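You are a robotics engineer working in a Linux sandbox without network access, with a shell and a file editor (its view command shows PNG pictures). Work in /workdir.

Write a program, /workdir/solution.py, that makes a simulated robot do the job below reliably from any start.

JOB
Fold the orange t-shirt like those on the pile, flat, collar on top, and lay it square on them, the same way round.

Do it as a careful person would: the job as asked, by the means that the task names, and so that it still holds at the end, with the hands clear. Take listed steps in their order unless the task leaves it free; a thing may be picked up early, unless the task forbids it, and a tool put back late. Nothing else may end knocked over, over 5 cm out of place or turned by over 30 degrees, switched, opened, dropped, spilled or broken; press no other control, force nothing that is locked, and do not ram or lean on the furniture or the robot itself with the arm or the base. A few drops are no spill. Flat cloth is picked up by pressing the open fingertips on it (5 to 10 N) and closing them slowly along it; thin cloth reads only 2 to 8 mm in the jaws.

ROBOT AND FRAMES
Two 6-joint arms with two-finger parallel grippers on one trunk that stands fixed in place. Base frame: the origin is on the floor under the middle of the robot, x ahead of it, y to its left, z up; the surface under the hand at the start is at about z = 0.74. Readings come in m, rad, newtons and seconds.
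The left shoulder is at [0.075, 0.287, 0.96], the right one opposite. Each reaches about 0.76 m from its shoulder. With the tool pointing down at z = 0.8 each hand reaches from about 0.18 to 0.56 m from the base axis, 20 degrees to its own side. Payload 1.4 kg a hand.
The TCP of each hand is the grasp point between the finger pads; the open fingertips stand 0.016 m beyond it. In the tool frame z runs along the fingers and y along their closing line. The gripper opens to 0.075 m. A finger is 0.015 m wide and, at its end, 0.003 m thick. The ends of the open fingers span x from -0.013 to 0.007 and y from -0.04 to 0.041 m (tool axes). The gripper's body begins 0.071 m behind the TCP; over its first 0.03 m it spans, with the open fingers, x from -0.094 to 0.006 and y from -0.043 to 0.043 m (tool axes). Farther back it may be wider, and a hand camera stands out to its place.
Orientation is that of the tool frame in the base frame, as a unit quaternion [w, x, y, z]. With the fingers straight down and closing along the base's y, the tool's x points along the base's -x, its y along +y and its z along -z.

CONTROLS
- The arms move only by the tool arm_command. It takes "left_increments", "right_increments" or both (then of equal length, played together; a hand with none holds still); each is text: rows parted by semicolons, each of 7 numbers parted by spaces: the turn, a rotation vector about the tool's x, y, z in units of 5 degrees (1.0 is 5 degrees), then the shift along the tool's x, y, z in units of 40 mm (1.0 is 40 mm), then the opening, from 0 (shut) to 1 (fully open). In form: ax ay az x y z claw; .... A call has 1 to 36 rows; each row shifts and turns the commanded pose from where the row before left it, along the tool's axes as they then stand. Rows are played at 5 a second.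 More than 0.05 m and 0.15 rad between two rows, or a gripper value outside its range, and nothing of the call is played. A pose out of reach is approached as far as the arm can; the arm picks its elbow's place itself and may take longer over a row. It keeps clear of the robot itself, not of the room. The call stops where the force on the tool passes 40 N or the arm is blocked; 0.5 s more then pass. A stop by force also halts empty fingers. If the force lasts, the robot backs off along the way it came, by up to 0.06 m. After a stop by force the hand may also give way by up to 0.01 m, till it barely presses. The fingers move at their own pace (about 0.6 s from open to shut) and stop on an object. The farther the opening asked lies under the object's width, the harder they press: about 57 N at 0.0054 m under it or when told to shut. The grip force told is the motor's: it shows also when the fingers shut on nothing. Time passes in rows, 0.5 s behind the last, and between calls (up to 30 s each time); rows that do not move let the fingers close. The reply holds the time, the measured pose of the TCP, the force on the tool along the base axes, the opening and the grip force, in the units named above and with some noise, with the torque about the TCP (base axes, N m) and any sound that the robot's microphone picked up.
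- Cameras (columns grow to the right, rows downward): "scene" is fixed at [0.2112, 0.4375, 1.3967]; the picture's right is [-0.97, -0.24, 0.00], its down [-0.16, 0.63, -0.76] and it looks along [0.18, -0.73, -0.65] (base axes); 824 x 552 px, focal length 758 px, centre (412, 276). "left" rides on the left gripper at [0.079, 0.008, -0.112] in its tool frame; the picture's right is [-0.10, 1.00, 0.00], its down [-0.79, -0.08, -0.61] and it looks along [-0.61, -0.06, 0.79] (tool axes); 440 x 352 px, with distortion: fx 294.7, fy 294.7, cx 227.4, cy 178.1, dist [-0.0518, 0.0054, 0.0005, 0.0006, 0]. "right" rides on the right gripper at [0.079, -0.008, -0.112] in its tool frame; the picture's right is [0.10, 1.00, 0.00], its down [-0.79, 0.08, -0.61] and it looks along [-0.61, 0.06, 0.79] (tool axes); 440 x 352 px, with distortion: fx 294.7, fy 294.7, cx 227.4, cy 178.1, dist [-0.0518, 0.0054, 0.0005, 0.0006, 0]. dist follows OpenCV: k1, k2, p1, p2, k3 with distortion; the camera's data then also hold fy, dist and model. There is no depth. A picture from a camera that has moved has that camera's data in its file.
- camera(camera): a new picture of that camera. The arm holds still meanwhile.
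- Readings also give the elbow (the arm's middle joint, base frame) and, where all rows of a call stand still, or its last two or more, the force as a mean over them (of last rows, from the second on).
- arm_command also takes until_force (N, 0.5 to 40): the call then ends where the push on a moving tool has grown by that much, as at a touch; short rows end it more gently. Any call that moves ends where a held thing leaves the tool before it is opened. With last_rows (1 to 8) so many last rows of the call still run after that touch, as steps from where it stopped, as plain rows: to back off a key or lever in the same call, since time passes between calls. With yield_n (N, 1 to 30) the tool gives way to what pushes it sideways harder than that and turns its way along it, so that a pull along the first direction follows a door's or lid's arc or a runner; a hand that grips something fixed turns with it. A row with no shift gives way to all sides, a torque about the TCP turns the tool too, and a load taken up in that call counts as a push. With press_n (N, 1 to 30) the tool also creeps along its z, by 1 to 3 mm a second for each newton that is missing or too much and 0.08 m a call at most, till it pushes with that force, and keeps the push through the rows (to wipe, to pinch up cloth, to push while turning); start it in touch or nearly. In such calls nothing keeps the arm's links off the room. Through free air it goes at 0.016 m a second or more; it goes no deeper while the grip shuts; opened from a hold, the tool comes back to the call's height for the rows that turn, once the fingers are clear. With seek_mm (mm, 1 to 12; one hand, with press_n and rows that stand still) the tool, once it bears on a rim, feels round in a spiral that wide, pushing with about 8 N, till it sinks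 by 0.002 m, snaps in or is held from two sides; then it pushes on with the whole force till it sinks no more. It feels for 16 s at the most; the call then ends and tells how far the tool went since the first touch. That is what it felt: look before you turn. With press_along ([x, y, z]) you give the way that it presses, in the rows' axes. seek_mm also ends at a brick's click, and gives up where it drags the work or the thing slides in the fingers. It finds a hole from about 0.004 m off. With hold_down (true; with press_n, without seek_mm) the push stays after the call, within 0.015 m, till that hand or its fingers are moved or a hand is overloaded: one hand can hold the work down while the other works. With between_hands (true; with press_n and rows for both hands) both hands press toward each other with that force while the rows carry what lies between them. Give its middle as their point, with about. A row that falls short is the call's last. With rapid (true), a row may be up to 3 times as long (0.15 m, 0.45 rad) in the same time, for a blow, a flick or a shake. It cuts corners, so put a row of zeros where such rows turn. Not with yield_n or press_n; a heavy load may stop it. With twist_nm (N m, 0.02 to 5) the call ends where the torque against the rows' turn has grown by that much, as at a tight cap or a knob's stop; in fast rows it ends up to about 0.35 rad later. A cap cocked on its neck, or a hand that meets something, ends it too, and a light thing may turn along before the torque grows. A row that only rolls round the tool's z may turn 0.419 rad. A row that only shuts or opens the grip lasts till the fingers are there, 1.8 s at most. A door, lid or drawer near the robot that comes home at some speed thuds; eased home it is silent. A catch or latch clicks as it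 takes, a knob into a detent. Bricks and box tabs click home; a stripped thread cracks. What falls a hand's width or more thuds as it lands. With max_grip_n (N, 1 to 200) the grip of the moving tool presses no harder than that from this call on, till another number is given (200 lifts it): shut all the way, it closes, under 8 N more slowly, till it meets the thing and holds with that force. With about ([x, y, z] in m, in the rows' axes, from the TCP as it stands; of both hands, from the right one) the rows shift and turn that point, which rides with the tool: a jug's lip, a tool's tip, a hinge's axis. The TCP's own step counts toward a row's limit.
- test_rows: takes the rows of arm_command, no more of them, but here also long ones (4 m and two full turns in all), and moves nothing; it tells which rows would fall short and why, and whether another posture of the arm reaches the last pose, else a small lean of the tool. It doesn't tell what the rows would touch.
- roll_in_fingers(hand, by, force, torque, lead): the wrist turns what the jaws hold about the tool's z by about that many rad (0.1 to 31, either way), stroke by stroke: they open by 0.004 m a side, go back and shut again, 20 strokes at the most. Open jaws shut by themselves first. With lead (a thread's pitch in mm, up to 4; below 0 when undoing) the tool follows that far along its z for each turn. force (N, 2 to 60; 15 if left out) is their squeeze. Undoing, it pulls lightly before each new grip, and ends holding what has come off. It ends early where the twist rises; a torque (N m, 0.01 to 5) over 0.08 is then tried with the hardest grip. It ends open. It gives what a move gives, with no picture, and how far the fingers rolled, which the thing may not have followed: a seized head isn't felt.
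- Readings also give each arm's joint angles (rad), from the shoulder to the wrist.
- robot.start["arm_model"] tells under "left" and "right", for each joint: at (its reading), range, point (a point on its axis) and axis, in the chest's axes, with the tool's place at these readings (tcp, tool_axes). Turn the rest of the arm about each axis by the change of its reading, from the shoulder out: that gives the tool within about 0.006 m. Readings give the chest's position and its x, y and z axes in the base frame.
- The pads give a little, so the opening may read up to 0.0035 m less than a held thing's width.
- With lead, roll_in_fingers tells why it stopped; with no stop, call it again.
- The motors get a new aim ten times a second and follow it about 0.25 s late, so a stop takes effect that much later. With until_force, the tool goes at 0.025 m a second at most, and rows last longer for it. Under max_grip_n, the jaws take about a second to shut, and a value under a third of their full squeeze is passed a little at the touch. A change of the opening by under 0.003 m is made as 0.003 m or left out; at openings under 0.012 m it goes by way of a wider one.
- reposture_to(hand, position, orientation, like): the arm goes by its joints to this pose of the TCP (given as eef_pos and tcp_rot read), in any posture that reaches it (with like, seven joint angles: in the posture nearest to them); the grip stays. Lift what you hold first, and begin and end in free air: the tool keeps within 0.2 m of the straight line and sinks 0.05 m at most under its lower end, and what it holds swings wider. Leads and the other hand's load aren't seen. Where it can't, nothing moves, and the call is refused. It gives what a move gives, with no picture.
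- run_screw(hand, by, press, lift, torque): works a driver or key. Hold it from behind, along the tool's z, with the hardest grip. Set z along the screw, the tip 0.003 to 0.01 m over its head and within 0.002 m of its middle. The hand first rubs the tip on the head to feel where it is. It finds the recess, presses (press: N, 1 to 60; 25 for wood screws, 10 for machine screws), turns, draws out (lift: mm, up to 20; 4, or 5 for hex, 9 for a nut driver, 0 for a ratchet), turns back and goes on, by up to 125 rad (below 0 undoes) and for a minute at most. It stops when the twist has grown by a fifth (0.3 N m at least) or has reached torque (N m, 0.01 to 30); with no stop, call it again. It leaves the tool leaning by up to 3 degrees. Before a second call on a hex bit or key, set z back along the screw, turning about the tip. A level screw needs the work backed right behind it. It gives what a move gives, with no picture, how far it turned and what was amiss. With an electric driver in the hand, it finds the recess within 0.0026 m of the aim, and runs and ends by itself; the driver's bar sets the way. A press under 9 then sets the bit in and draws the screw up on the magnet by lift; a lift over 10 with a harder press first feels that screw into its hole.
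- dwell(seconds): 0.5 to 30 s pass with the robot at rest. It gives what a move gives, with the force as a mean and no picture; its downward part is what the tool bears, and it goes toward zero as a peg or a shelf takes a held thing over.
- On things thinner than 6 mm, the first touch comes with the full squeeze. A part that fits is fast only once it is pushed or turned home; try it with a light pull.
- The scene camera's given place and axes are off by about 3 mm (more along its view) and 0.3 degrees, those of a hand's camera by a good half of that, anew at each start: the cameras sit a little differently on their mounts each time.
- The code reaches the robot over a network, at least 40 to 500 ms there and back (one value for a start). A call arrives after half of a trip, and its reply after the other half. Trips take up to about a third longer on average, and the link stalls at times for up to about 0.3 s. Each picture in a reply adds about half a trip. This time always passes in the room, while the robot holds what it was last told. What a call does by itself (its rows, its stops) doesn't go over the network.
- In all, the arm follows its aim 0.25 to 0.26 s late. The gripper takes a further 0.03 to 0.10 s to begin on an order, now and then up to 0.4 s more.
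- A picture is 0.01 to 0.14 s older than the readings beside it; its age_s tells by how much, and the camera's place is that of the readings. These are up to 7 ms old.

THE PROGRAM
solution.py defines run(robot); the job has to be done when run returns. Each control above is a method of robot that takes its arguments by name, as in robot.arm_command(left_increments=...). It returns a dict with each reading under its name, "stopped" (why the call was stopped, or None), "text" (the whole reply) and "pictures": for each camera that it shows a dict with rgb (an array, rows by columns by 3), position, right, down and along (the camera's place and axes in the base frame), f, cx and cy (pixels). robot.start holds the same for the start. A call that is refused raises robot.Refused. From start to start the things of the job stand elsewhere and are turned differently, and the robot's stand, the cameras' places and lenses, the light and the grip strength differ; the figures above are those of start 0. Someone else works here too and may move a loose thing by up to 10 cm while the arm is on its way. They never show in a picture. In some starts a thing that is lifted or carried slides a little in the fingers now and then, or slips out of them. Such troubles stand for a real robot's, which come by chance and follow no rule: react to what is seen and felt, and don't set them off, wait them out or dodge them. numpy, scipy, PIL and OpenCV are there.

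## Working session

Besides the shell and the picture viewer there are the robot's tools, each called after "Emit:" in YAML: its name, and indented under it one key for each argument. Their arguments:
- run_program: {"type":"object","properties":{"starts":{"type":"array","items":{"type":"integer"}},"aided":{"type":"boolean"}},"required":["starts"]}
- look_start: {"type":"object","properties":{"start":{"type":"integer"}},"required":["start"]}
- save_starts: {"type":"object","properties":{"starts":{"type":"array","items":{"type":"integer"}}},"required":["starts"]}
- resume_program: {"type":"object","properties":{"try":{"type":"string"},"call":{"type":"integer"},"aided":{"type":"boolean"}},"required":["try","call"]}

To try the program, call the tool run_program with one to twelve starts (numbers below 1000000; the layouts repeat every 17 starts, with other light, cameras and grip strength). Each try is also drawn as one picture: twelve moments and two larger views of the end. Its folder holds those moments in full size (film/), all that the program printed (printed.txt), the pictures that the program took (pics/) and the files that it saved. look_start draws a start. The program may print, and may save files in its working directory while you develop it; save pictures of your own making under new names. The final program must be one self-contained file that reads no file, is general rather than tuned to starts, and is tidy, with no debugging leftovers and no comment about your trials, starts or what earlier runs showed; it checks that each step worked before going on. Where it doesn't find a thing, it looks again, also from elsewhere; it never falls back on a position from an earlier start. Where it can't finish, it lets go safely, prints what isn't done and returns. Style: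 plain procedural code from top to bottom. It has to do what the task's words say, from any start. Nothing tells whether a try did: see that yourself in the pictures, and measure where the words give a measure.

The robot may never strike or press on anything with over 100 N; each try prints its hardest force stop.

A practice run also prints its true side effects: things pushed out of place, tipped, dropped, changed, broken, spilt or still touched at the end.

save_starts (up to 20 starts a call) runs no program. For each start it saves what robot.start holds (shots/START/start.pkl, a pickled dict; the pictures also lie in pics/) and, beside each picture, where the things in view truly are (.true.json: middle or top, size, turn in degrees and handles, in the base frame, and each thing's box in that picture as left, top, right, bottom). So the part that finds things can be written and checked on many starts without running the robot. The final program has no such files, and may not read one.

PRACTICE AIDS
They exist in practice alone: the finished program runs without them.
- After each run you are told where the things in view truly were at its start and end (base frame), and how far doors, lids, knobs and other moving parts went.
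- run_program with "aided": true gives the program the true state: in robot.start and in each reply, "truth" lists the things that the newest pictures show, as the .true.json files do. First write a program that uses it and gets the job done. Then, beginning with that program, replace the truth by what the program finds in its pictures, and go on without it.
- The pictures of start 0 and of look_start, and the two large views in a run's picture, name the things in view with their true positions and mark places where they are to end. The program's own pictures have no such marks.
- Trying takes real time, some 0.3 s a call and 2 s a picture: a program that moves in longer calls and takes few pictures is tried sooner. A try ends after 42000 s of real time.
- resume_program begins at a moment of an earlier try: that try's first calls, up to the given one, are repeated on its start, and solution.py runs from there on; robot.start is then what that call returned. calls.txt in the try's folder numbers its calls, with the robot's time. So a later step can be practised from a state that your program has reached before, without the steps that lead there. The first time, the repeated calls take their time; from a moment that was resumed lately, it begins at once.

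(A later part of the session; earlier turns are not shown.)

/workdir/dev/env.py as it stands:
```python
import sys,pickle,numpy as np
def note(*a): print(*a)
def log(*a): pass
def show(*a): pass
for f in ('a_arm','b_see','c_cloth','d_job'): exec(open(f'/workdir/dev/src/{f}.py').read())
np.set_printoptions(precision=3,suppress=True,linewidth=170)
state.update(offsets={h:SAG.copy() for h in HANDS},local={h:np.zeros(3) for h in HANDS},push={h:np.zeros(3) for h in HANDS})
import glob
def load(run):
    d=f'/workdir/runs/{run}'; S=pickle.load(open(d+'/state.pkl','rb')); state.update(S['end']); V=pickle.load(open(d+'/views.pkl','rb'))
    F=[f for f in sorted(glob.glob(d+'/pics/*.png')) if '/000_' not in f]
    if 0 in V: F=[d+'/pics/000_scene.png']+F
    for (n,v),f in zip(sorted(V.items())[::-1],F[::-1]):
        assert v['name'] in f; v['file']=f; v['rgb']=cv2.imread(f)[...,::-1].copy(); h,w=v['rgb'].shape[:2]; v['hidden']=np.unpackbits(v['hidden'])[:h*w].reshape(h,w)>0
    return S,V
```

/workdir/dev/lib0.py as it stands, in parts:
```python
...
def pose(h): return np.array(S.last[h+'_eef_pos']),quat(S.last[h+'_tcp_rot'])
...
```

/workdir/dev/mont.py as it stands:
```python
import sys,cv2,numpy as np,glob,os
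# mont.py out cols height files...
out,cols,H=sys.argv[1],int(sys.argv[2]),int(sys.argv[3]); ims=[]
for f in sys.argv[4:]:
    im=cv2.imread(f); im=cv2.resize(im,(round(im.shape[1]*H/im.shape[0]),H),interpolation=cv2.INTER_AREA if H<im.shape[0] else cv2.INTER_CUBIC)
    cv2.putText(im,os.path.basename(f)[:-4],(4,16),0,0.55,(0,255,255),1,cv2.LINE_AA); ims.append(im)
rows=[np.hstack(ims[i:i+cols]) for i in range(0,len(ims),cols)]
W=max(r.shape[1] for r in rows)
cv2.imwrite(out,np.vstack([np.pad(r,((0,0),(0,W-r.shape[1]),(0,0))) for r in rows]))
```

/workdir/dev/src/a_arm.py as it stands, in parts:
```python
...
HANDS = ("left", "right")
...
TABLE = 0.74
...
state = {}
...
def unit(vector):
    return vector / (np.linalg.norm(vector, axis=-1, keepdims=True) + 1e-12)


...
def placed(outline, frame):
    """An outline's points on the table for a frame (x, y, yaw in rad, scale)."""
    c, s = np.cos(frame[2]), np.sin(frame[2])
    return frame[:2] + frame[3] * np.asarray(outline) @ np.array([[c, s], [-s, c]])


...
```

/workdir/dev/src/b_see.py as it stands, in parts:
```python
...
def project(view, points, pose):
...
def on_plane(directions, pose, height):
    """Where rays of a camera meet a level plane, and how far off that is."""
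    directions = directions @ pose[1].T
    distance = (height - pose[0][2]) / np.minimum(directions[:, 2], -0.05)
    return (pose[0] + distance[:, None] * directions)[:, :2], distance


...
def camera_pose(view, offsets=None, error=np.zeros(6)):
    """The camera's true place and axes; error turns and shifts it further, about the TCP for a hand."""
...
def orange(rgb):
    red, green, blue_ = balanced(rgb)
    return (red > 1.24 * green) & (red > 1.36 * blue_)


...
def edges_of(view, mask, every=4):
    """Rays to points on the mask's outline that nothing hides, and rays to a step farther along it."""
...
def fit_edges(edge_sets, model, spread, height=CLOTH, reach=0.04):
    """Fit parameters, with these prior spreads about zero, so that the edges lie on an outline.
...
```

Emit:
resume_program:
  try: "125_start212"
  call: 60
  aided: true

```text
start 212: the program ran to its end; ended at 122 s after 15 calls; force stops 0; side effects: work tee is still touched; picture: runs/132_start212/film.png
truly, at the start (base frame, m): orange t-shirt middle [0.452, -0.016, 0.742], its own corners (two of the hem, then the upper outer ends) [[0.175, -0.171, 0.742], [0.212, 0.192, 0.742], [0.606, 0.244, 0.742], [0.55, -0.302, 0.742]], the middle of its top edge [0.675, -0.039, 0.742], 100% lying open; folded blue t-shirt middle [0.303, 0.45, 0.771], turned -76.0 degrees; folded grey t-shirt middle [0.306, 0.457, 0.75], turned -77.0 degrees
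truly, at the end (base frame, m): orange t-shirt middle [0.441, -0.03, 0.748], its own corners (two of the hem, then the upper outer ends) [[0.188, -0.002, 0.762], [0.193, -0.009, 0.748], [0.523, -0.096, 0.751], [0.573, 0.035, 0.766]], the middle of its top edge [0.66, -0.052, 0.742], 43% lying open
[[ 0.189  0.095]
 [ 0.426  0.064]
 [ 0.654  0.046]
 [ 0.664  0.027]
 [ 0.674  0.012]
 [ 0.659 -0.013]
 [ 0.652 -0.042]
 [ 0.65  -0.072]
 [ 0.658 -0.1  ]
 [ 0.645 -0.111]
 [ 0.63  -0.122]
 [ 0.403 -0.094]
 [ 0.17  -0.07 ]]
tip [0.655 0.028 0.741] lean -0.3 tilt -47.9 [2.4, 1.1, 7.0] [-0.08, 0.23, -0.07] 0.055
tip [0.657 0.027 0.741] lean 2.7 tilt -49.2 [6.8, -0.5, 3.5] [-0.07, 0.09, 0.0] 0.0386
tip [0.649 0.024 0.741] lean 3.3 tilt -49.3 [3.4, 1.1, 1.8] [-0.08, -0.06, 0.0] 0.0236
tip [0.637 0.018 0.742] lean 2.5 tilt -48.9 [4.6, 0.1, 3.0] [-0.05, 0.04, -0.05] 0.0
[75] EXC ZeroDivisionError('division by zero') ['job:1311', 'pinch:713', 'move:1301']
```

```bash
cd /workdir/dev && python3 mont.py /tmp/m.png 3 520 $(ls ../runs/132_start212/pics/*t.png | tail -6)
```

```text
(no output)
```

View /tmp/m.png

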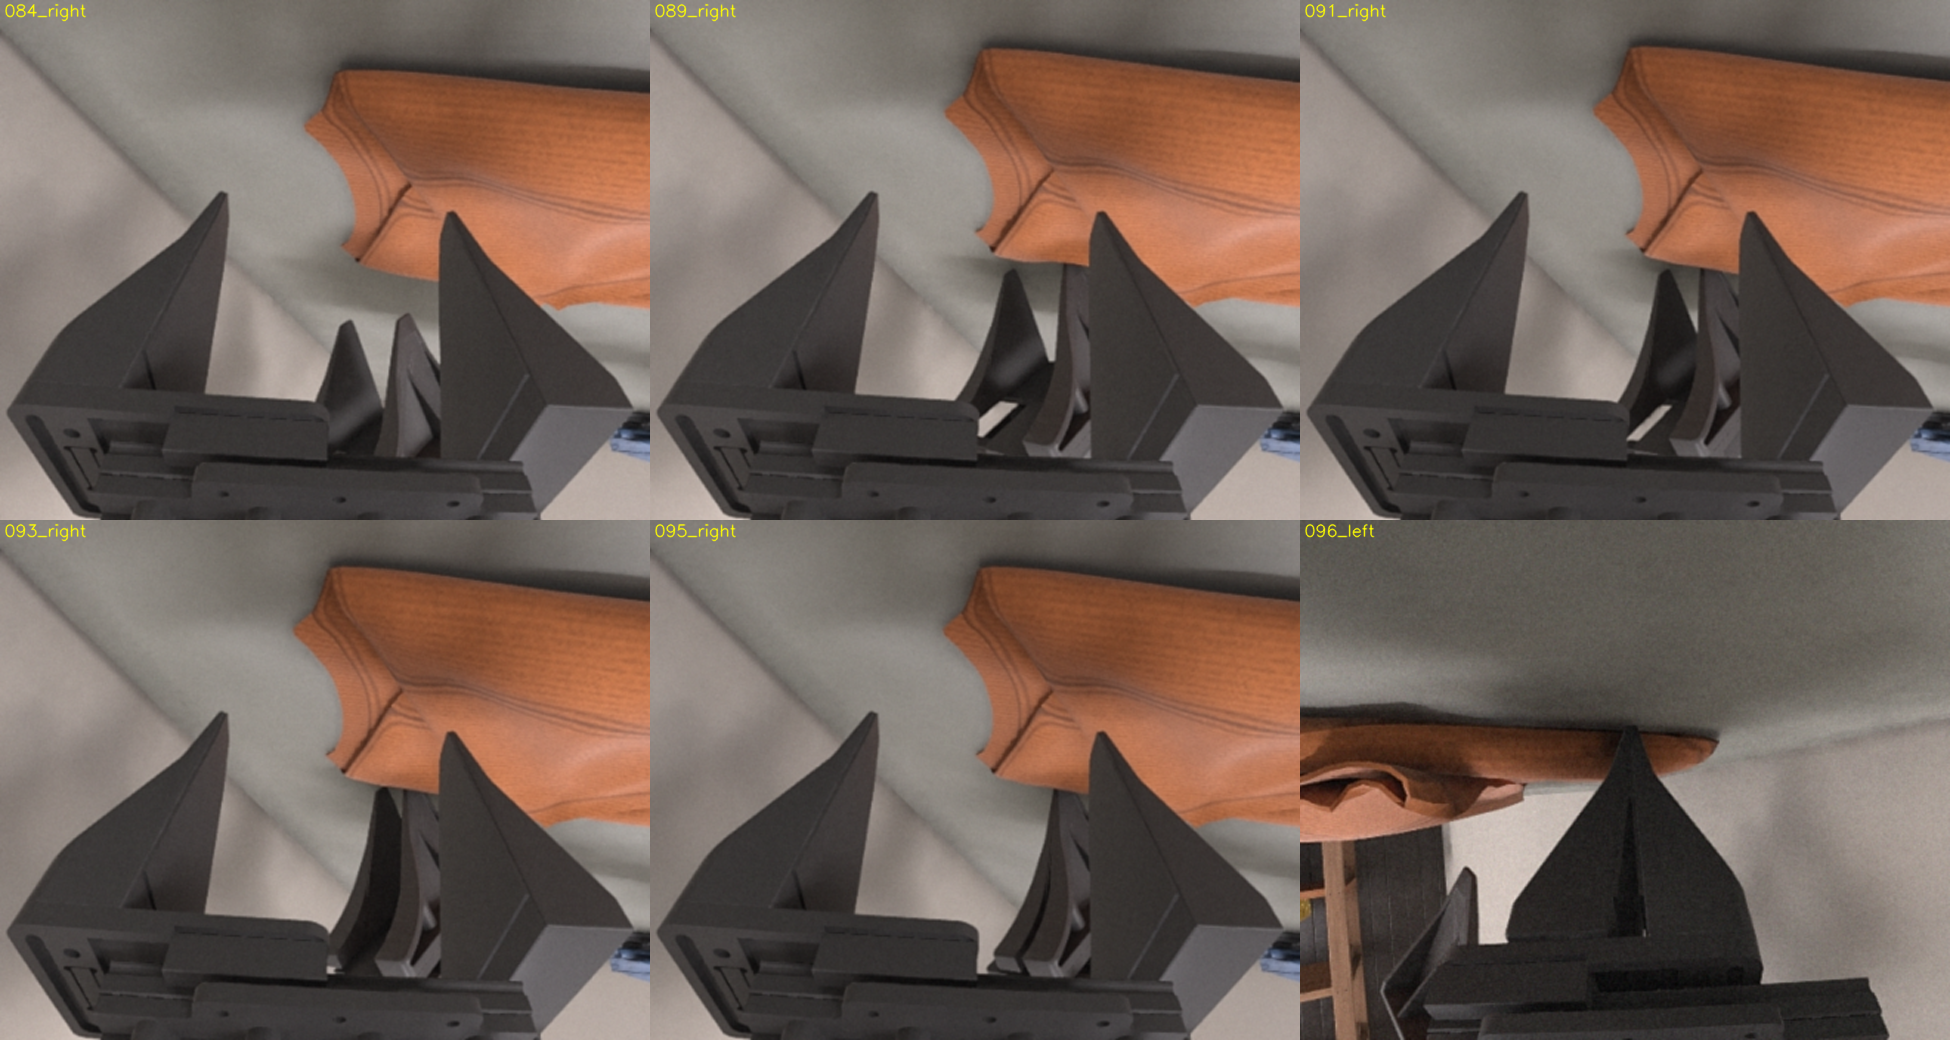

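```bash
cd /workdir/dev && cat src/b_see.py; sed -n 90,98p ../runs/125_start212/log.txt | cut -c1-420
```

```text
# ---------------------------------------------------------------- seeing

# Half the outline of a t-shirt that lies flat: along it from the hem, and across from its middle.
HALF_SHIRT = [(0, 0.1825), (0.296, 0.1825), (0.279, 0.22), (0.378, 0.281), (0.387, 0.275), (0.455, 0.153),
              (0.487, 0.07), (0.499, 0.057), (0.487, 0.03), (0.484, 0)]
SHIRT = np.array([(a, -b) for a, b in HALF_SHIRT] + HALF_SHIRT[-2::-1])[::-1]
CLOTH = TABLE + 0.003
# The left side is folded in deeper toward the hem, by this slope, as that flap unrolls a little on the way to the pile.
TAPER = {1: 0.05, -1: 0.0}
GRID = np.stack(np.meshgrid(np.arange(0, 1.001, 0.01), np.arange(-0.8, 0.801, 0.01), indexing="ij"), -1)


def orthonormal(matrix):
    u, _, v = np.linalg.svd(matrix)
    return u @ v


def project(view, points, pose):
    local = (points - pose[0]) @ pose[1]
    depth = np.maximum(local[..., 2], 1e-3)
    x, y = local[..., 0] / depth, local[..., 1] / depth
    k1, k2, p1, p2, k3 = view["dist"]
    r = np.minimum(x * x + y * y, 2.5)
    radial = 1 + k1 * r + k2 * r ** 2 + k3 * r ** 3
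    x, y = x * radial + 2 * p1 * x * y + p2 * (r + 2 * x * x), y * radial + p1 * (r + 2 * y * y) + 2 * p2 * x * y
    return np.stack([x, y], -1) * view["lens"].diagonal()[:2] + view["lens"][:2, 2]


def rays(view, pixels):
    flat = cv2.undistortPoints(pixels.astype(float).reshape(-1, 1, 2), view["lens"], view["dist"]).reshape(-1, 2)
    return np.c_[flat, np.ones(len(flat))]


def on_plane(directions, pose, height):
    """Where rays of a camera meet a level plane, and how far off that is."""
    directions = directions @ pose[1].T
    distance = (height - pose[0][2]) / np.minimum(directions[:, 2], -0.05)
    return (pose[0] + distance[:, None] * directions)[:, :2], distance


def make_view(name, picture):
    """A picture with its lens, its camera's place as read, and the pixels that the own gripper or the stand hides."""
    axes = orthonormal(np.array([picture["right"], picture["down"], picture["along"]]).T)
    view = {"name": name, "rgb": picture["rgb"], "pose": (np.array(picture["position"]), axes),
            "lens": np.array([[picture["f"], 0, picture["cx"]], [0, picture.get("fy", picture["f"]), picture["cy"]],
                              [0, 0, 1.0]]),
            "dist": np.array(picture.get("dist", np.zeros(5)), float)}
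    hidden = np.zeros(view["rgb"].shape[:2], np.uint8)
    if name in HANDS:
        position, axes = view["hand"] = read_pose(name)
        half = gap_of(name) / 2
        parts = [[[0.008, s * (half - 0.001), 0.018], [0.008, s * (half + 0.004), 0.018],
                  [-0.013, s * (half - 0.001), 0.018], [0.008, s * (half + 0.029), -0.066],
                  [0.008, s * (half - 0.001), -0.07], [-0.06, s * (half - 0.001), -0.06]] for s in (-1, 1)]
        parts.append([[x, y, z] for x in (0.008, -0.094) for y in (-0.062, 0.062) for z in (-0.064, -0.09)])
        for part in parts:
            corners = project(view, position + np.array(part) @ axes.T, view["pose"])
            cv2.fillConvexPoly(hidden, cv2.convexHull(corners.astype(np.int32)), 1)
        hidden = cv2.dilate(hidden, np.ones((13, 13), np.uint8))
    hidden[:3], hidden[-3:], hidden[:, :3], hidden[:, -3:] = 1, 1, 1, 1
    pixels = np.indices(hidden.shape)[::-1, ::4, ::4]
    stand = on_plane(rays(view, pixels.reshape(2, -1).T), camera_pose(view), STAND_TOP)[0][:, 0] < STAND_FRONT + 0.004
    stand = cv2.resize(stand.reshape(pixels.shape[1:]).astype(np.uint8), hidden.shape[::-1])
    view["hidden"] = (hidden | stand) > 0
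    return view


def take_view(name):
    return make_view(name, state["robot"].camera(camera=name)["pictures"][name])


def camera_pose(view, offsets=None, error=np.zeros(6)):
    """The camera's true place and axes; error turns and shifts it further, about the TCP for a hand."""
    position, axes = view["pose"]
    pivot, rotation, shift = position, turn(error[:3]), error[3:]
    if "hand" in view:
        pivot = view["hand"][0]
        place, tool_axes = shifted(view["name"], *view["hand"], (offsets or state["offsets"])[view["name"]])
        rotation, shift = rotation @ tool_axes @ view["hand"][1].T, shift + place - pivot
    return pivot + shift + rotation @ (position - pivot), rotation @ axes


def balanced(rgb):
    """Red, green and blue of a picture, scaled so that its grey parts are neutral."""
    smooth = cv2.GaussianBlur(rgb, (0, 0), 0.9) + 4.0
    sample = smooth[::4, ::4].reshape(-1, 3)
    sample = np.vstack([sample / sample[:, 1:2], np.ones(3)])
    grey = sample[(np.abs(np.log(sample[:, 0])) < 0.24) & (np.abs(np.log(sample[:, 0] / sample[:, 2])) < 0.45)]
    return np.moveaxis(smooth / np.median(grey, 0), -1, 0)


def orange(rgb):
    red, green, blue_ = balanced(rgb)
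    return (red > 1.24 * green) & (red > 1.36 * blue_)


def blue(rgb):
    red, _, blue_ = balanced(rgb)
    return (blue_ > 1.32 * red) & (blue_ > 35)


def pixels_of(view, points):
    """The rows and columns at which a view has these points, and whether it shows them."""
    pose = camera_pose(view)
    pixels = np.clip(project(view, points, pose), 0, np.array(view["hidden"].shape[::-1]) - 1).astype(int)
    where = pixels[..., 1], pixels[..., 0]
    return where, ~view["hidden"][where] & (unit(points - pose[0]) @ pose[1][:, 2] > 0.6)


def colour_at(view, colour, spots, height):
    """For places (x, y) at this height: whether a view has the colour there, and whether it shows them at all."""
    where, shown = pixels_of(view, np.concatenate([spots, np.full((*spots.shape[:-1], 1), height)], -1))
    return shown & colour(view["rgb"])[where], shown


def votes_for(views, colour, height):
    """For each centimetre of the table: 1 where the views show the colour, -1 where they do not, 0 where none sees."""
    found, seen = np.sum([colour_at(view, colour, GRID, height) for view in views], 0)
    return (2 * found - seen) / np.maximum(seen, 1)


def search(votes, outline, yaws):
    """The frame, with one of these yaws, at which the outline gathers most votes, and their area in square metres."""
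    best = []
    for yaw in np.radians(yaws):
        stamp = np.zeros((121, 121))
        corners = placed(outline, np.array([60, 60, yaw, 100]))
        cv2.fillPoly(stamp, [np.round(corners[:, ::-1]).astype(np.int32)], 1)
        score = cv2.filter2D(votes, -1, stamp, borderType=cv2.BORDER_CONSTANT)
        at = np.unravel_index(score.argmax(), score.shape)
        best.append((score[at] * 1e-4, *GRID[at], yaw))
    area, *frame = max(best)
    return np.r_[frame, 1], area


def edges_of(view, mask, every=4):
    """Rays to points on the mask's outline that nothing hides, and rays to a step farther along it."""
    mask = cv2.morphologyEx(mask.astype(np.uint8), cv2.MORPH_OPEN, np.ones((3, 3), np.uint8))
    lines = [c[:, 0] for c in cv2.findContours(mask, cv2.RETR_EXTERNAL, cv2.CHAIN_APPROX_NONE)[0]
             if cv2.contourArea(c) > 150]
    if not lines:
        return np.zeros((0, 3)), np.zeros((0, 3))
    pixels = np.vstack(lines)
    along = unit(np.vstack([np.roll(line, -4, 0) - np.roll(line, 4, 0) for line in lines]))
    chosen = np.flatnonzero(~view["hidden"][pixels[:, 1], pixels[:, 0]])[::every]
    if not len(chosen):
        return np.zeros((0, 3)), np.zeros((0, 3))
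    return rays(view, pixels[chosen] + 0.5), rays(view, pixels[chosen] + 0.5 + along[chosen])


def nearest_sides(points, along, outline):
    """For edge points, the nearest side of the outline that runs their way, and the distance to it."""
    sides = np.roll(outline, -1, 0) - outline
    offsets = points[:, None] - outline
    share = np.clip((offsets * sides).sum(-1) / (sides * sides).sum(-1), 0, 1)
    distance = np.linalg.norm(offsets - share[..., None] * sides, axis=-1) + 0.2 * (along @ unit(sides).T > -0.75)
    return distance.argmin(1), distance.min(1)


def fit_edges(edge_sets, model, spread, height=CLOTH, reach=0.04):
    """Fit parameters, with these prior spreads about zero, so that the edges lie on an outline.

    model(x) gives the cameras' poses and the outline. Returns x and each edge point's distance from the outline.
    """
    x = np.zeros(len(spread))
    for tolerance in np.r_[np.geomspace(reach, 0.002, 8), 0.002, 0.002]:
        poses, outline = model(x)
        matches = []
        for (first, second), pose in zip(edge_sets, poses):
            points, distance = on_plane(first, pose, height)
            side, miss = nearest_sides(points, unit(on_plane(second, pose, height)[0] - points), outline)
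            matches.append((side, miss, 1 / (1 + (miss / tolerance) ** 2) / (0.003 + 0.012 * distance)))

        def residuals(values):
            poses, outline = model(values)
            normals = unit(np.roll(outline, -1, 0) - outline) @ np.array([[0, -1], [1, 0]])
            parts = [((on_plane(edges[0], pose, height)[0] - outline[side]) * normals[side]).sum(1) * weight
                     for edges, pose, (side, _, weight) in zip(edge_sets, poses, matches)]
            return np.concatenate(parts + [values / spread])

        now = residuals(x)
        slopes = np.stack([(residuals(x + 1e-5 * e) - now) / 1e-5 for e in np.eye(len(x))], 1)
        x = x - np.linalg.lstsq(slopes, now, rcond=None)[0]
    return x, [miss for _, miss, _ in matches]


def look_pose(hand, target):
    """A pose from which the hand's camera looks down on target from as high and as straight as it can."""
    mount = orthonormal(np.array([[-0.1 * SIDE[hand], 1, 0], [-0.79, -0.08 * SIDE[hand], -0.61],
                                  [-0.61, -0.06 * SIDE[hand], 0.79]]).T)
    yaw, height, back, aside = (a.ravel() for a in np.meshgrid(
        np.radians(np.arange(-150, 151, 15)), np.arange(1.25, 0.99, -0.03), np.arange(-0.1, 0.21, 0.05),
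        np.arange(-0.18, 0.19, 0.06)))
    ahead = np.c_[np.cos(yaw), np.sin(yaw), 0 * yaw]
    camera = np.r_[target[:2], 0] + height[:, None] * UP - back[:, None] * ahead + aside[:, None] * np.cross(UP, ahead)
    along = unit(np.r_[target[:2], TABLE] + 0.16 * (height - TABLE)[:, None] * ahead - camera)
    down = unit(ahead - along * (ahead * along).sum(1, keepdims=True))
    axes = np.stack([np.cross(down, along), down, along], -1) @ mount.T
    places = camera - axes @ np.array([0.079, 0.008 * SIDE[hand], -0.112])
    angles = joints(hand, places, axes)[0]
    faults, _ = strains(hand, places, axes, OPEN)
    good = (faults < -0.004).all(1) & (np.abs(angles[:, 3:]) < [1.42, 1.4, 1.93]).all(1)
    good &= (places[:, 0] > 0.2) & (places[:, 2] > 0.88)
    if not good.any():
        raise Trouble(f"the {hand} hand cannot look at {np.round(target, 2)}")
    best = np.where(good, height - 2 * (back ** 2 + aside ** 2) - 0.011 * np.abs(yaw), -9).argmax()
    return places[best], axes[best], OPEN


def look_at(hand, target):
    travel({hand: look_pose(hand, target)})
    return take_view(hand)


def look_with_both(target):
    """A picture from high above with each hand's camera."""
    views = []
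    for hand in HANDS:
        park([OTHER[hand]])
        views.append(look_at(hand, target))
    park()
    return views


def share_on(misses, tolerance=0.006):
    return float(np.mean(np.r_[np.concatenate(misses), 1] < tolerance))


def calibrate(views, frame):
    """Refine the flat shirt's frame, and learn from it how far the joints stand off their readings."""
    edge_sets = [edges_of(view, orange(view["rgb"]), 5) for view in views]
    spread = [0.05, 0.05, 0.2, 0.01] + 2 * [0.01, 0.007, 0.012, 0.04, 0.04, 0.05]
    for view in views:
        spread += [0.006] * 3 + [0.002 if "hand" in view else 0.003] * 3

    def offsets_of(x):
        return {"left": SAG + x[4:10], "right": SAG + x[10:16]}

    def model(x):
        poses = [camera_pose(view, offsets_of(x), error) for view, error in zip(views, x[16:].reshape(-1, 6))]
        return poses, placed(SHIRT, frame + x[:4])

    x, misses = fit_edges(edge_sets, model, np.array(spread))
    return frame + x[:4], offsets_of(x), misses


def flat_outline(shape):
    return SHIRT


def strip_outline(shape):
    """The shirt with its sides folded in: shape holds changes of its half widths and of its ends."""
    sides = [[(along, s * (0.107 + width - TAPER[s] * (0.45 - along)))
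              for along, width in zip((end, 0.24, 0.474 + shape[8]), widths)]
             for s, widths, end in ((1, shape[:3], shape[6]), (-1, shape[3:6], shape[7]))]
    neck = [(along + shape[8], across) for along, across in HALF_SHIRT[6:]]
    return np.array(sides[0] + neck + [(a, -b) for a, b in neck[-2::-1]] + sides[1][::-1])


def half_outline(shape):
    """The shirt with its left side folded in."""
    return np.vstack([strip_outline(shape)[:3], SHIRT[6:]])


def folded_outline(shape):
    """A folded shirt about its middle, the collar ahead: shape holds changes of length, width and taper."""
    length, width, taper = 0.117 + shape[0] / 2, 0.104 + shape[1] / 2, shape[2] / 2
    half = [(-length, width - taper), (0, width), (length, width)]
    return np.array(half + [(a, -b) for a, b in half[::-1]])


# For each form of the shirt: its outline, the spreads of its shape values and the height of its edges.
FORMS = {"flat": (flat_outline, [], CLOTH),
         "half": (half_outline, [0.015] * 6 + [0.005, 0.005, 0.004], TABLE + 0.005),
         "strip": (strip_outline, [0.015] * 6 + [0.01] * 3, TABLE + 0.006),
         "folded": (folded_outline, [0.02, 0.02, 0.01], TABLE + 0.012)}


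def fit_form(views, form, frame, colour=orange, raised=0.0):
    """Refine a form's frame and shape from the colour's edges in the views."""
    outline_of, spread, height = FORMS[form]
    edge_sets = [edges_of(view, colour(view["rgb"]), 4) for view in views]
    first = 3 + len(spread)
    spread = [0.03, 0.03, 0.15] + spread + ([0.005] * 3 + [0.002] * 3) * len(views)

    def model(x):
        poses = [camera_pose(view, error=error) for view, error in zip(views, x[first:].reshape(-1, 6))]
        return poses, placed(outline_of(x[3:first]), frame + np.r_[x[:3], 0])

    x, misses = fit_edges(edge_sets, model, np.array(spread), height + raised, 0.03)
    found = {"form": form, "frame": frame + np.r_[x[:3], 0], "outline": outline_of(x[3:first]),
             "match": share_on(misses)}
    (note if colour is orange else log)("fit", form, found["frame"][:2], round(np.degrees(found["frame"][2]), 1), x[3:first].round(3), round(found["match"], 2))  #D
    return found


def search_form(votes, form, yaws):
    outline_of, spread, _ = FORMS[form]
    return search(votes, outline_of(np.zeros(len(spread))), yaws)
[57] travel<look_at<look_with_both t=107.5 w=1063 n=12 r tip=[ 0.399 -0.116  1.085] err=[ 1. -2. -2.] F=[-2. -0. -2.] gap=0.0748 gf=0
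[58] look_at<look_with_both<find_again camera {'camera': 'right'} w=1064
[59] travel<park<look_with_both t=110.5 w=1065 n=12 r tip=[ 0.294 -0.44   0.929] err=[ 2.  5. -1.] F=[ 2. -1.  0.] gap=0.0748 gf=0
## forms [0.    0.009 0.049 0.031]
## fit strip [0.179 0.026] -8.2 [-0.014 -0.024 -0.02  -0.01  -0.019 -0.024 -0.     0.004 -0.005] 0.87
[60] show<fold camera {'camera': 'scene'} w=1067
     [('blue', [0.303, 0.45, 0.771], 14.0, 0), ('grey', [0.306, 0.457, 0.75], 13.0, 0)] [([[0.637, -0.132, 0.748], [0.681, 0.015, 0.742], [0.189, 0.073, 0.756], [0.174, -0.073, 0.75]], 0.771, [[0.182, -0.007, 0.762], [0.188, -0.014, 0.748], [0.52, -0.092, 0.752], [0.564, 0.042, 0.767]], [0.656, -0.04, 0.742])]
   pinch left [0.632 0.017] change -361 lean -0.0 tilt -50.0
   pinch right [ 0.617 -0.088] change -2 lean 0.0 tilt -28.0
```

```bash
cd /workdir/dev && cat > t80.py <<'E'
from env import *
S,V=load('132_start212'); shirt=state['shirt']; O=placed(shirt['outline'],shirt['frame']); out=[]
S2,V2=load('125_start212'); state.update(S['end'])
def draw(v,im,err,c):
    P=np.vstack([np.linspace(a,b,12) for a,b in zip(O,np.roll(O,-1,0))]); P=np.c_[P,np.full(len(P),TABLE+.006)]; pose=camera_pose(v,error=err)
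    P=P[unit(P-pose[0])@pose[1][:,2]>0.6]
    for p in project(v,P,pose): cv2.circle(im,tuple((2*p).astype(int).tolist()),2,c,-1)
    for p in project(v,np.array([[.632,.017,.746]]),pose): cv2.circle(im,tuple((2*p).astype(int).tolist()),5,c,1)
for v in [V[n] for n in sorted(V)[:2]]+[V2[55],V2[58]]:
    im=cv2.resize(v['rgb'],None,fx=2,fy=2); draw(v,im,np.zeros(6),(0,255,0))
    edges=edges_of(v,orange(v['rgb']),3); near=np.linalg.norm(on_plane(edges[0],camera_pose(v),TABLE+.006)[0]-v['hand'][0][:2],axis=1)<.11
    if v['hand'][0][2]<.9:
      e,m=fit_edges([(edges[0][near],edges[1][near])],lambda x:([camera_pose(v,error=x)],O),np.array([.008]*3+[.012,.012,.0005]),TABLE+.006,.03); print(e); draw(v,im,e,(0,0,255))
    out.append(im)
cv2.imwrite('/tmp/m.png',np.vstack([np.hstack(out[:2]),np.hstack(out[2:])])[...,::-1])
E
python3 t80.py
```

```text
[-0.     0.002  0.002  0.009  0.008 -0.   ]
[-0.    -0.001  0.002 -0.01   0.004 -0.   ]
```

View /tmp/m.png

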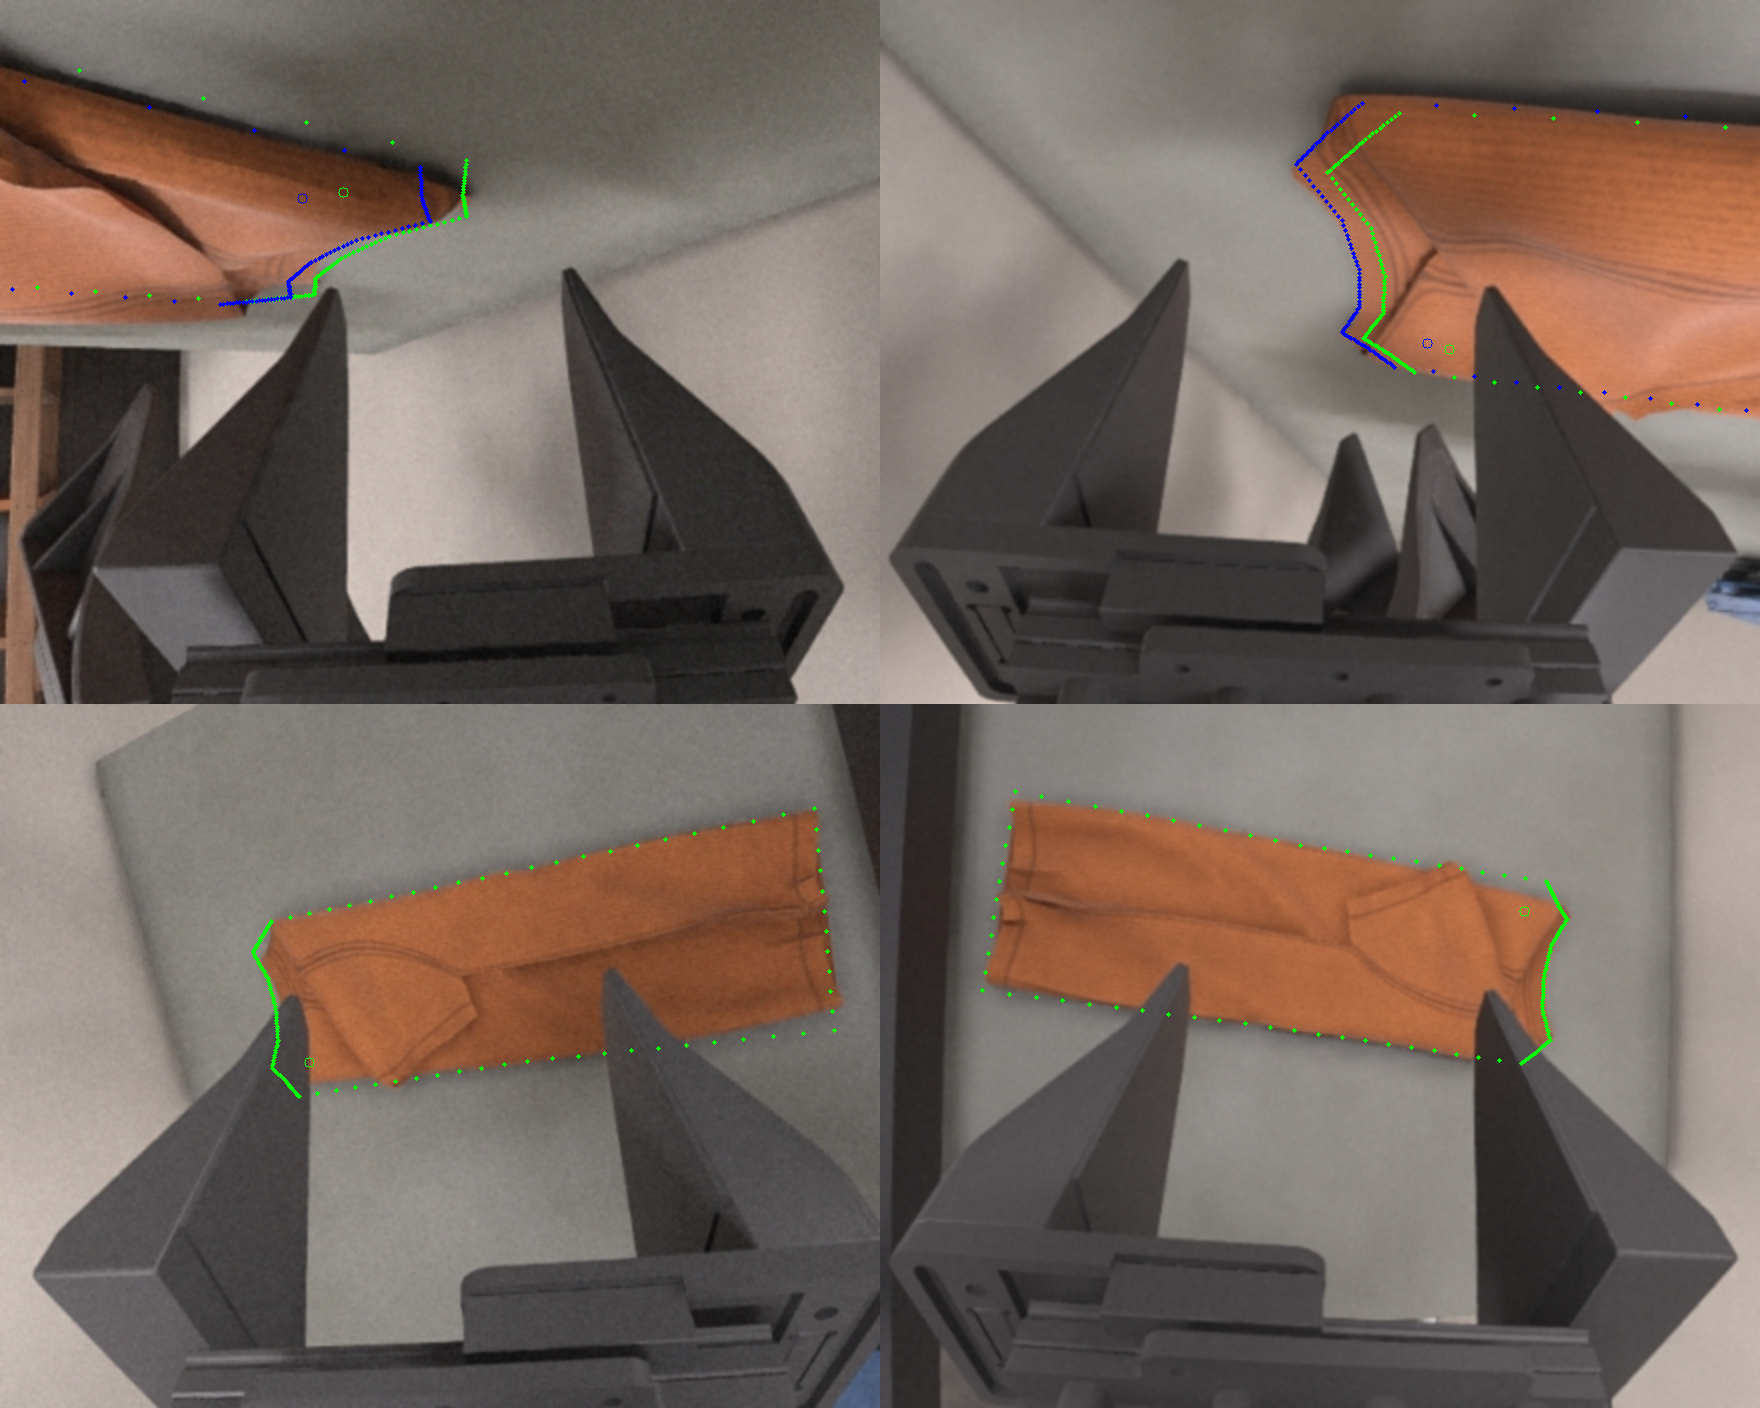

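```bash
cd /workdir/dev && for d in ../runs/125* ../runs/112*; do echo -n "$(basename $d) "; grep -B60 -m1 "fold_in_half" $d/log.txt | grep "fit strip" | tail -1 | cut -c13- | tr '\n' ' '; grep -A16 -m1 "fold_in_half" $d/log.txt | grep -E "## settle|touch left" | awk '{ if ($1=="touch") printf "t%s ",$3; else {$1="";$2="";$3="";$NF=""; printf "%s",$0}}' | tr -s ' '; echo; done
```

```text
125_start196  [0.182 0.014] -3.2 [-0.014 -0.006 -0.005 -0.01  -0.006 -0.007  0.001  0.003 -0.004] 0.9  [-2. 10.] 0.99 [ 8. 10.] 0.75 t2.7 
125_start197  [0.222 0.002] -1.4 [-0.009 -0.004 -0.006 -0.009 -0.009 -0.005 -0.001  0.009 -0.007] 0.96  [-0. 3.] 0.88 [-8. 13.] 0.85 t0.4 
125_start198  [ 0.205 -0.001] -1.9 [-0.01  -0.003 -0.009 -0.011 -0.011 -0.007  0.001  0.005 -0.006] 0.97  [-10. 4.] 0.91 [8. 2.] 0.82 t5.7 
125_start199  [0.198 0.003] -2.6 [-0.013 -0.002 -0.007 -0.007 -0.01  -0.008  0.001  0.005 -0.006] 1.0  [-12. -3.] 0.96 [ 7. -0.] 0.8 t8.7 
125_start200  [ 0.225 -0.004] -1.6 [-0.015 -0.012 -0.016 -0.021 -0.015 -0.015 -0.     0.006 -0.007] 0.96  [ 1. -5.] 0.92 [ 8. -5.] 0.81 t2.9 
125_start201  [ 0.197 -0.001] -0.9 [-0.015 -0.006 -0.007 -0.012 -0.013 -0.007  0.002  0.006 -0.008] 0.99  [-6. 4.] 0.99 [-3. -5.] 0.85 t1.3 
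125_start202  [0.216 0.003] -1.3 [-0.011 -0.005 -0.009 -0.01  -0.006 -0.003 -0.001  0.007 -0.007] 0.99  [-2. 1.] 0.88 [-3. 3.] 0.99 t2.6 
125_start204  [ 0.194 -0.001] -1.2 [-0.012 -0.007 -0.007 -0.015 -0.011 -0.009  0.001  0.005 -0.007] 1.0  [ 1. -2.] 0.91 [-12. 2.] 0.9 t0.3 
125_start206  [0.169 0.003] -2.9 [-0.011 -0.007 -0.01  -0.012 -0.011 -0.011  0.001  0.004 -0.006] 0.99  [ 4. -2.] 0.91 [-5. -1.] 0.84 t-0.4 t-1.3 
125_start209  [ 0.181 -0.001] -1.5 [-0.009 -0.005 -0.01  -0.008 -0.008 -0.011  0.001  0.005 -0.007] 1.0  [4. 1.] 0.98 [2. 5.] 0.83 t-2.0 t-3.5 
125_start211  [ 0.179 -0.024] 3.9 [-0.01  -0.002 -0.012 -0.01  -0.011 -0.007 -0.001  0.006 -0.006] 0.99  [ 1. -0.] 0.86 [4. 0.] 0.86 t-2.3 t-3.5 
125_start212  [0.179 0.026] -8.2 [-0.014 -0.024 -0.02  -0.01  -0.019 -0.024 -0.     0.004 -0.005] 0.87  [6. 7.] 0.93 [-9. 5.] 0.93 t-1.0 t-2.2 
112_start179  [0.18  0.002] -2.1 [-0.008 -0.004 -0.005 -0.007 -0.007 -0.009  0.002  0.001 -0.003] 0.98  [6. 4.] 0.99 [3. 9.] 0.79 t0.3 
112_start181  [ 0.21  -0.001] -1.9 [-0.007 -0.001 -0.005 -0.006 -0.007 -0.007  0.     0.006 -0.007] 0.98  [ 4. -4.] 0.9 [4. 1.] 0.87 t0.7 
112_start182  [0.197 0.   ] -1.2 [-0.01  -0.005 -0.009 -0.012 -0.009 -0.007  0.001  0.004 -0.006] 0.97  [-8. -6.] 0.92 [7. 9.] 0.77 t3.5 
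112_start183  [ 0.223 -0.003] -0.5 [-0.009 -0.006 -0.013 -0.008 -0.011 -0.011 -0.     0.007 -0.006] 0.97  [11. -7.] 0.85 [4. 3.] 0.88 t-0.1 t-1.1 
112_start185  [ 0.219 -0.   ] -1.2 [-0.005 -0.013 -0.021 -0.011 -0.009 -0.014  0.001  0.005 -0.005] 0.99  [-15. 8.] 0.92 [-14. 5.] 0.92 t5.0 
112_start186  [0.199 0.001] -1.7 [-0.014 -0.003 -0.002 -0.013 -0.008 -0.007  0.002  0.004 -0.007] 1.0  [-1. -2.] 0.99 [-2. -8.] 0.9 t-0.3 t-1.3 
112_start189  [ 0.174 -0.002] -2.5 [-0.01  -0.005 -0.008 -0.006 -0.01  -0.011  0.001  0.006 -0.007] 0.98  [ 9. -5.] 0.95 [ 0. -3.] 0.84 t-0.9 t-1.9 
112_start191  [0.221 0.018] -0.2 [-0.009 -0.01  -0.01  -0.01  -0.013 -0.013  0.002  0.002 -0.004] 0.97  [10. -9.] 0.87 [4. 1.] 0.93 t0.2 
112_start192  [0.183 0.006] -1.8 [-0.014 -0.009 -0.008 -0.014 -0.012 -0.013  0.003  0.003 -0.007] 0.99  [-0. 4.] 0.99 [12. 8.] 0.77 t1.0 
112_start193  [ 0.209 -0.003] -0.6 [-0.009 -0.005 -0.011 -0.012 -0.014 -0.011  0.002  0.003 -0.005] 0.98  [ 4. -6.] 0.9 [10. -2.] 0.85 t0.3 
112_start194  [ 0.184 -0.029] 4.1 [-0.009 -0.002 -0.013 -0.007 -0.013 -0.01  -0.001  0.007 -0.005] 0.99  [ 5. -3.] 0.89 [7. 3.] 0.87 t-0.7 t-2.0 
112_start195  [0.185 0.023] -6.4 [-0.014 -0.01  -0.012 -0.009 -0.016 -0.013  0.001  0.005 -0.006] 0.97  [ 8. 10.] 0.88 [7. 5.] 0.89 t3.0 
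```

```bash
cd /workdir/dev && sed -n 14,90p ../runs/125_start212/log.txt | cut -c1-330 | grep -v "travel<" ; python3 - <<'E'
from env import *
for d in sorted(glob.glob('/workdir/runs/125*')):
    S=pickle.load(open(d+'/state.pkl','rb')); print(d[-3:],round(S['end']['half_width'],3),{h:np.degrees(S['end']['offsets'][h]).round(1) for h in HANDS})
E
```

```text
[13] look_at<find_folded<find_pile camera {'camera': 'left'} w=23
[15] look_at<find_folded<find_pile camera {'camera': 'left'} w=25
fit folded [0.292 0.459] 14.4 [-0.008 -0.004  0.003] 0.85
fit folded [0.292 0.459] 103.4 [-0.029  0.015 -0.   ] 0.77
fit folded [0.292 0.459] 194.0 [-0.008 -0.004 -0.001] 0.79
fit folded [0.292 0.459] 283.4 [-0.029  0.013 -0.002] 0.77
## folded [0.292 0.459 0.251 1.   ] 0.85 [0.623 0.    0.    0.   ]
   pinch left [0.594 0.223] change 0 lean -0.0 tilt -13.0
[18] fold_side<attempt<fold t=34.9 w=32 n=2 r tip=[0.222 0.176 0.78 ] err=[-1. -1. -1.] F=[ 2.  3. -0.] gap=0.045 gf=0
[19] settle<fold_side<attempt camera {'camera': 'right'} w=33
## settle right [-8. -5.] 0.98 95
   pinch right [0.226 0.166] change -24 lean -2.0 tilt 10.0
[20] fold_side<attempt<fold t=36.5 w=34 n=4 r tip=[0.24  0.181 0.768] err=[-1.  3.  4.] F=[-1. -3.  0.] gap=0.045 gf=0
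[21] pinch<fold_side<attempt t=37.6 w=51 n=3 r tip=[0.238 0.174 0.739] err=[-3. -1.  8.] F=[-1. -2.  8.] gap=0.045 gf=0
   touch right 0.4 0.004
[22] pinch<fold_side<attempt t=40.0 w=126 n=9 r tip=[0.23  0.165 0.74 ] err=[ 1.  9. 11.] F=[ 4.  1. 11.] gap=0.0022 gf=52
[23] fold_side<attempt<fold t=43.6 w=216 n=14 l tip=[0.601 0.245 0.775] err=[-1. -1.  3.] F=[-1. -0.  1.] gap=0.045 gf=0
[23] fold_side<attempt<fold t=43.6 w=216 n=14 r tip=[0.227 0.152 0.758] err=[-1. -3. -2.] F=[ 2.  4. -2.] gap=0.0022 gf=52
[24] settle<fold_side<attempt camera {'camera': 'left'} w=218
## settle left [22. -5.] 0.98 64
[25] pinch<fold_side<attempt t=44.9 w=247 n=3 l tip=[0.575 0.251 0.742] err=[-5. -0.  3.] F=[-2.  0.  3.] gap=0.045 gf=0
   touch left -4.0 0.004
[26] pinch<fold_side<attempt t=45.8 w=266 n=1 l tip=[0.575 0.251 0.741] err=[-5. -0.  6.] F=[-7.  1.  8.] gap=0.045 gf=0
   touch left -5.2 0.009
[27] pinch<fold_side<attempt t=46.5 w=283 n=1 l tip=[0.575 0.251 0.74 ] err=[-5. -1. 10.] F=[ 0.  0. 15.] gap=0.045 gf=0
   touch left -6.2 0.014
[28] pinch<fold_side<attempt t=48.9 w=347 n=9 l tip=[0.575 0.234 0.741] err=[ 0.  4. 10.] F=[-5.  3. 12.] gap=0.002 gf=10
[29] fold_side<attempt<fold t=52.8 w=459 n=16 l tip=[ 0.559 -0.076  0.755] err=[-2.  4.  0.] F=[-5.  3.  1.] gap=0.002 gf=10
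[29] fold_side<attempt<fold t=52.8 w=459 n=16 r tip=[ 0.217 -0.002  0.75 ] err=[-1. -3.  2.] F=[-0.  0.  2.] gap=0.0022 gf=52
[30] fold_side<attempt<fold t=54.8 w=513 n=6 l tip=[ 0.562 -0.122  0.824] err=[ 2. -2. -1.] F=[-1.  2. -0.] gap=0.014 gf=0
[30] fold_side<attempt<fold t=54.8 w=513 n=6 r tip=[ 0.228 -0.029  0.815] err=[ 5.  1. -1.] F=[-0. -1. -2.] gap=0.0142 gf=0
[33] look_at<look_with_both<find_again camera {'camera': 'left'} w=603
[36] look_at<look_with_both<find_again camera {'camera': 'right'} w=608
## forms [0.088 0.105 0.096 0.054]
## fit half [0.191 0.024] -5.8 [-0.013 -0.031 -0.038 -0.    -0.     0.     0.001  0.    -0.   ] 0.95
[38] show<fold camera {'camera': 'scene'} w=611
     [('blue', [0.303, 0.45, 0.771], 14.0, 0), ('grey', [0.306, 0.457, 0.75], 13.0, 0)] [([[0.545, -0.291, 0.742], [0.688, 0.029, 0.742], [0.196, 0.071, 0.751], [0.17, -0.161, 0.742]], 0.775, [[0.17, -0.161, 0.742], [0.195, -0.011, 0.752], [0.541, -0.135, 0.761], [0.545, -0.291, 0.742]], [0.667, -0.027, 0.742])]
   pinch right [ 0.538 -0.263] change 0 lean 1.0 tilt -0.0
[40] fold_side<attempt<fold t=75.9 w=614 n=2 l tip=[ 0.218 -0.156  0.785] err=[2. 2. 2.] F=[0. 2. 1.] gap=0.0448 gf=0
[41] settle<fold_side<attempt camera {'camera': 'left'} w=615
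## settle left [ 9. 10.] 0.99 134
   pinch left [ 0.188 -0.134] change 11 lean 3.0 tilt 20.0
[42] fold_side<attempt<fold t=77.2 w=616 n=3 l tip=[ 0.182 -0.171  0.773] err=[ 0. -2.  1.] F=[-3.  5.  0.] gap=0.0448 gf=0
[43] pinch<fold_side<attempt t=78.4 w=623 n=3 l tip=[ 0.18  -0.167  0.745] err=[-2.  1.  4.] F=[0. 0. 3.] gap=0.0448 gf=0
   touch left -0.9 0.004
[44] pinch<fold_side<attempt t=79.2 w=639 n=1 l tip=[ 0.179 -0.167  0.744] err=[-3.  1.  8.] F=[-2.  5.  6.] gap=0.0448 gf=0
   touch left -2.2 0.009
[45] pinch<fold_side<attempt t=81.5 w=696 n=9 l tip=[ 0.173 -0.15   0.743] err=[-6. -4.  9.] F=[ 2. -4.  7.] gap=0.0026 gf=52
[46] fold_side<attempt<fold t=84.6 w=772 n=12 l tip=[ 0.182 -0.143  0.76 ] err=[ 1.  2. -2.] F=[ 1. -3. -2.] gap=0.0026 gf=52
[46] fold_side<attempt<fold t=84.6 w=772 n=12 r tip=[ 0.522 -0.284  0.77 ] err=[1. 2. 3.] F=[-6. -0.  1.] gap=0.045 gf=0
[47] settle<fold_side<attempt camera {'camera': 'right'} w=774
## settle right [10.  5.] 0.98 58
[48] pinch<fold_side<attempt t=85.9 w=805 n=3 r tip=[ 0.502 -0.29   0.741] err=[-7.  3.  6.] F=[ 3. -1.  9.] gap=0.045 gf=0
   touch right -1.5 0.004
[49] pinch<fold_side<attempt t=86.8 w=826 n=1 r tip=[ 0.502 -0.289  0.74 ] err=[-7.  4. 10.] F=[ 4. -1. 14.] gap=0.045 gf=0
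   touch right -2.5 0.009
[50] pinch<fold_side<attempt t=89.1 w=895 n=9 r tip=[ 0.503 -0.273  0.74 ] err=[-5. -1. 10.] F=[-4. -2. 13.] gap=0.002 gf=52
[51] fold_side<attempt<fold t=93.0 w=1009 n=16 l tip=[ 0.196 -0.033  0.752] err=[2. 1. 0.] F=[-2.  1.  1.] gap=0.0026 gf=52
[51] fold_side<attempt<fold t=93.0 w=1009 n=16 r tip=[0.544 0.019 0.756] err=[-3. -2.  3.] F=[-2. -2.  0.] gap=0.002 gf=52
[52] fold_side<attempt<fold t=94.9 w=1055 n=6 l tip=[ 0.22  -0.006  0.821] err=[ 5. -6. -0.] F=[ 0.  0. -1.] gap=0.0136 gf=0
[52] fold_side<attempt<fold t=94.9 w=1055 n=6 r tip=[0.557 0.063 0.815] err=[ 1.  4. -3.] F=[2. 0. 0.] gap=0.014 gf=0
[55] look_at<look_with_both<find_again camera {'camera': 'left'} w=1060
196 0.099 {'left': array([ 0.1,  0.5, -0. ,  2.2, -0.6, -2.2]), 'right': array([ 0.3,  0.2, -0.8,  0.4, -4. ,  4.3])}
197 0.098 {'left': array([ 0.2,  0.5, -0.2, -1.5, -0.1, -1.3]), 'right': array([-0.1,  0.4, -0.4, -2.9,  0.9, -0.4])}
198 0.097 {'left': array([-0.2,  0.2, -0.8, -0. , -0.8, -0.8]), 'right': array([-0.2,  0.6,  0.1,  1. , -0.3, -1.4])}
199 0.098 {'left': array([-0.1,  0.1, -1.1, -1.4, -0.5, -0.3]), 'right': array([ 0.2,  0.3, -0.6, -0.4, -1.5,  1.4])}
200 0.098 {'left': array([-0. ,  0.3, -0.5,  0.3,  1.5,  2.4]), 'right': array([-0.2,  0.4, -0.3,  0.1,  0.4,  1. ])}
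201 0.098 {'left': array([-0. ,  0.5, -0.3, -1.4, -2.2,  0.7]), 'right': array([ 0.1,  0.4, -0.5, -2.4,  0.6, -1.3])}
202 0.099 {'left': array([ 0. ,  0.4, -0.3,  2.7,  0.7,  0.8]), 'right': array([-0.1,  0.7,  0.3,  1.4,  0.9, -1.8])}
204 0.099 {'left': array([ 0.1,  0.5, -0.2,  0.3,  0.6, -2.6]), 'right': array([ 0.1,  0.4, -0.6, -2.6,  0.2, -1.2])}
206 0.099 {'left': array([ 0.1,  0.5, -0.1,  1.1, -0.5, -0.8]), 'right': array([-0.2,  0.4, -0.5, -0.9,  1.5, -2. ])}
209 0.099 {'left': array([ 0.1,  0.6,  0.1, -0.2, -0.7,  1.1]), 'right': array([ 0. ,  0.4, -0.4, -1.3,  0.3,  0.3])}
211 0.099 {'left': array([ 0.1,  0.7,  0.2,  2. ,  0. , -1. ]), 'right': array([ 0. ,  0.5, -0.2,  0.5, -0.1, -2.6])}
212 0.099 {'left': array([ 0.1,  0.6,  0.1,  0.8,  0.3, -3.8]), 'right': array([-0.1,  0.3, -0.7, -2.6,  0.7, -1.5])}
```

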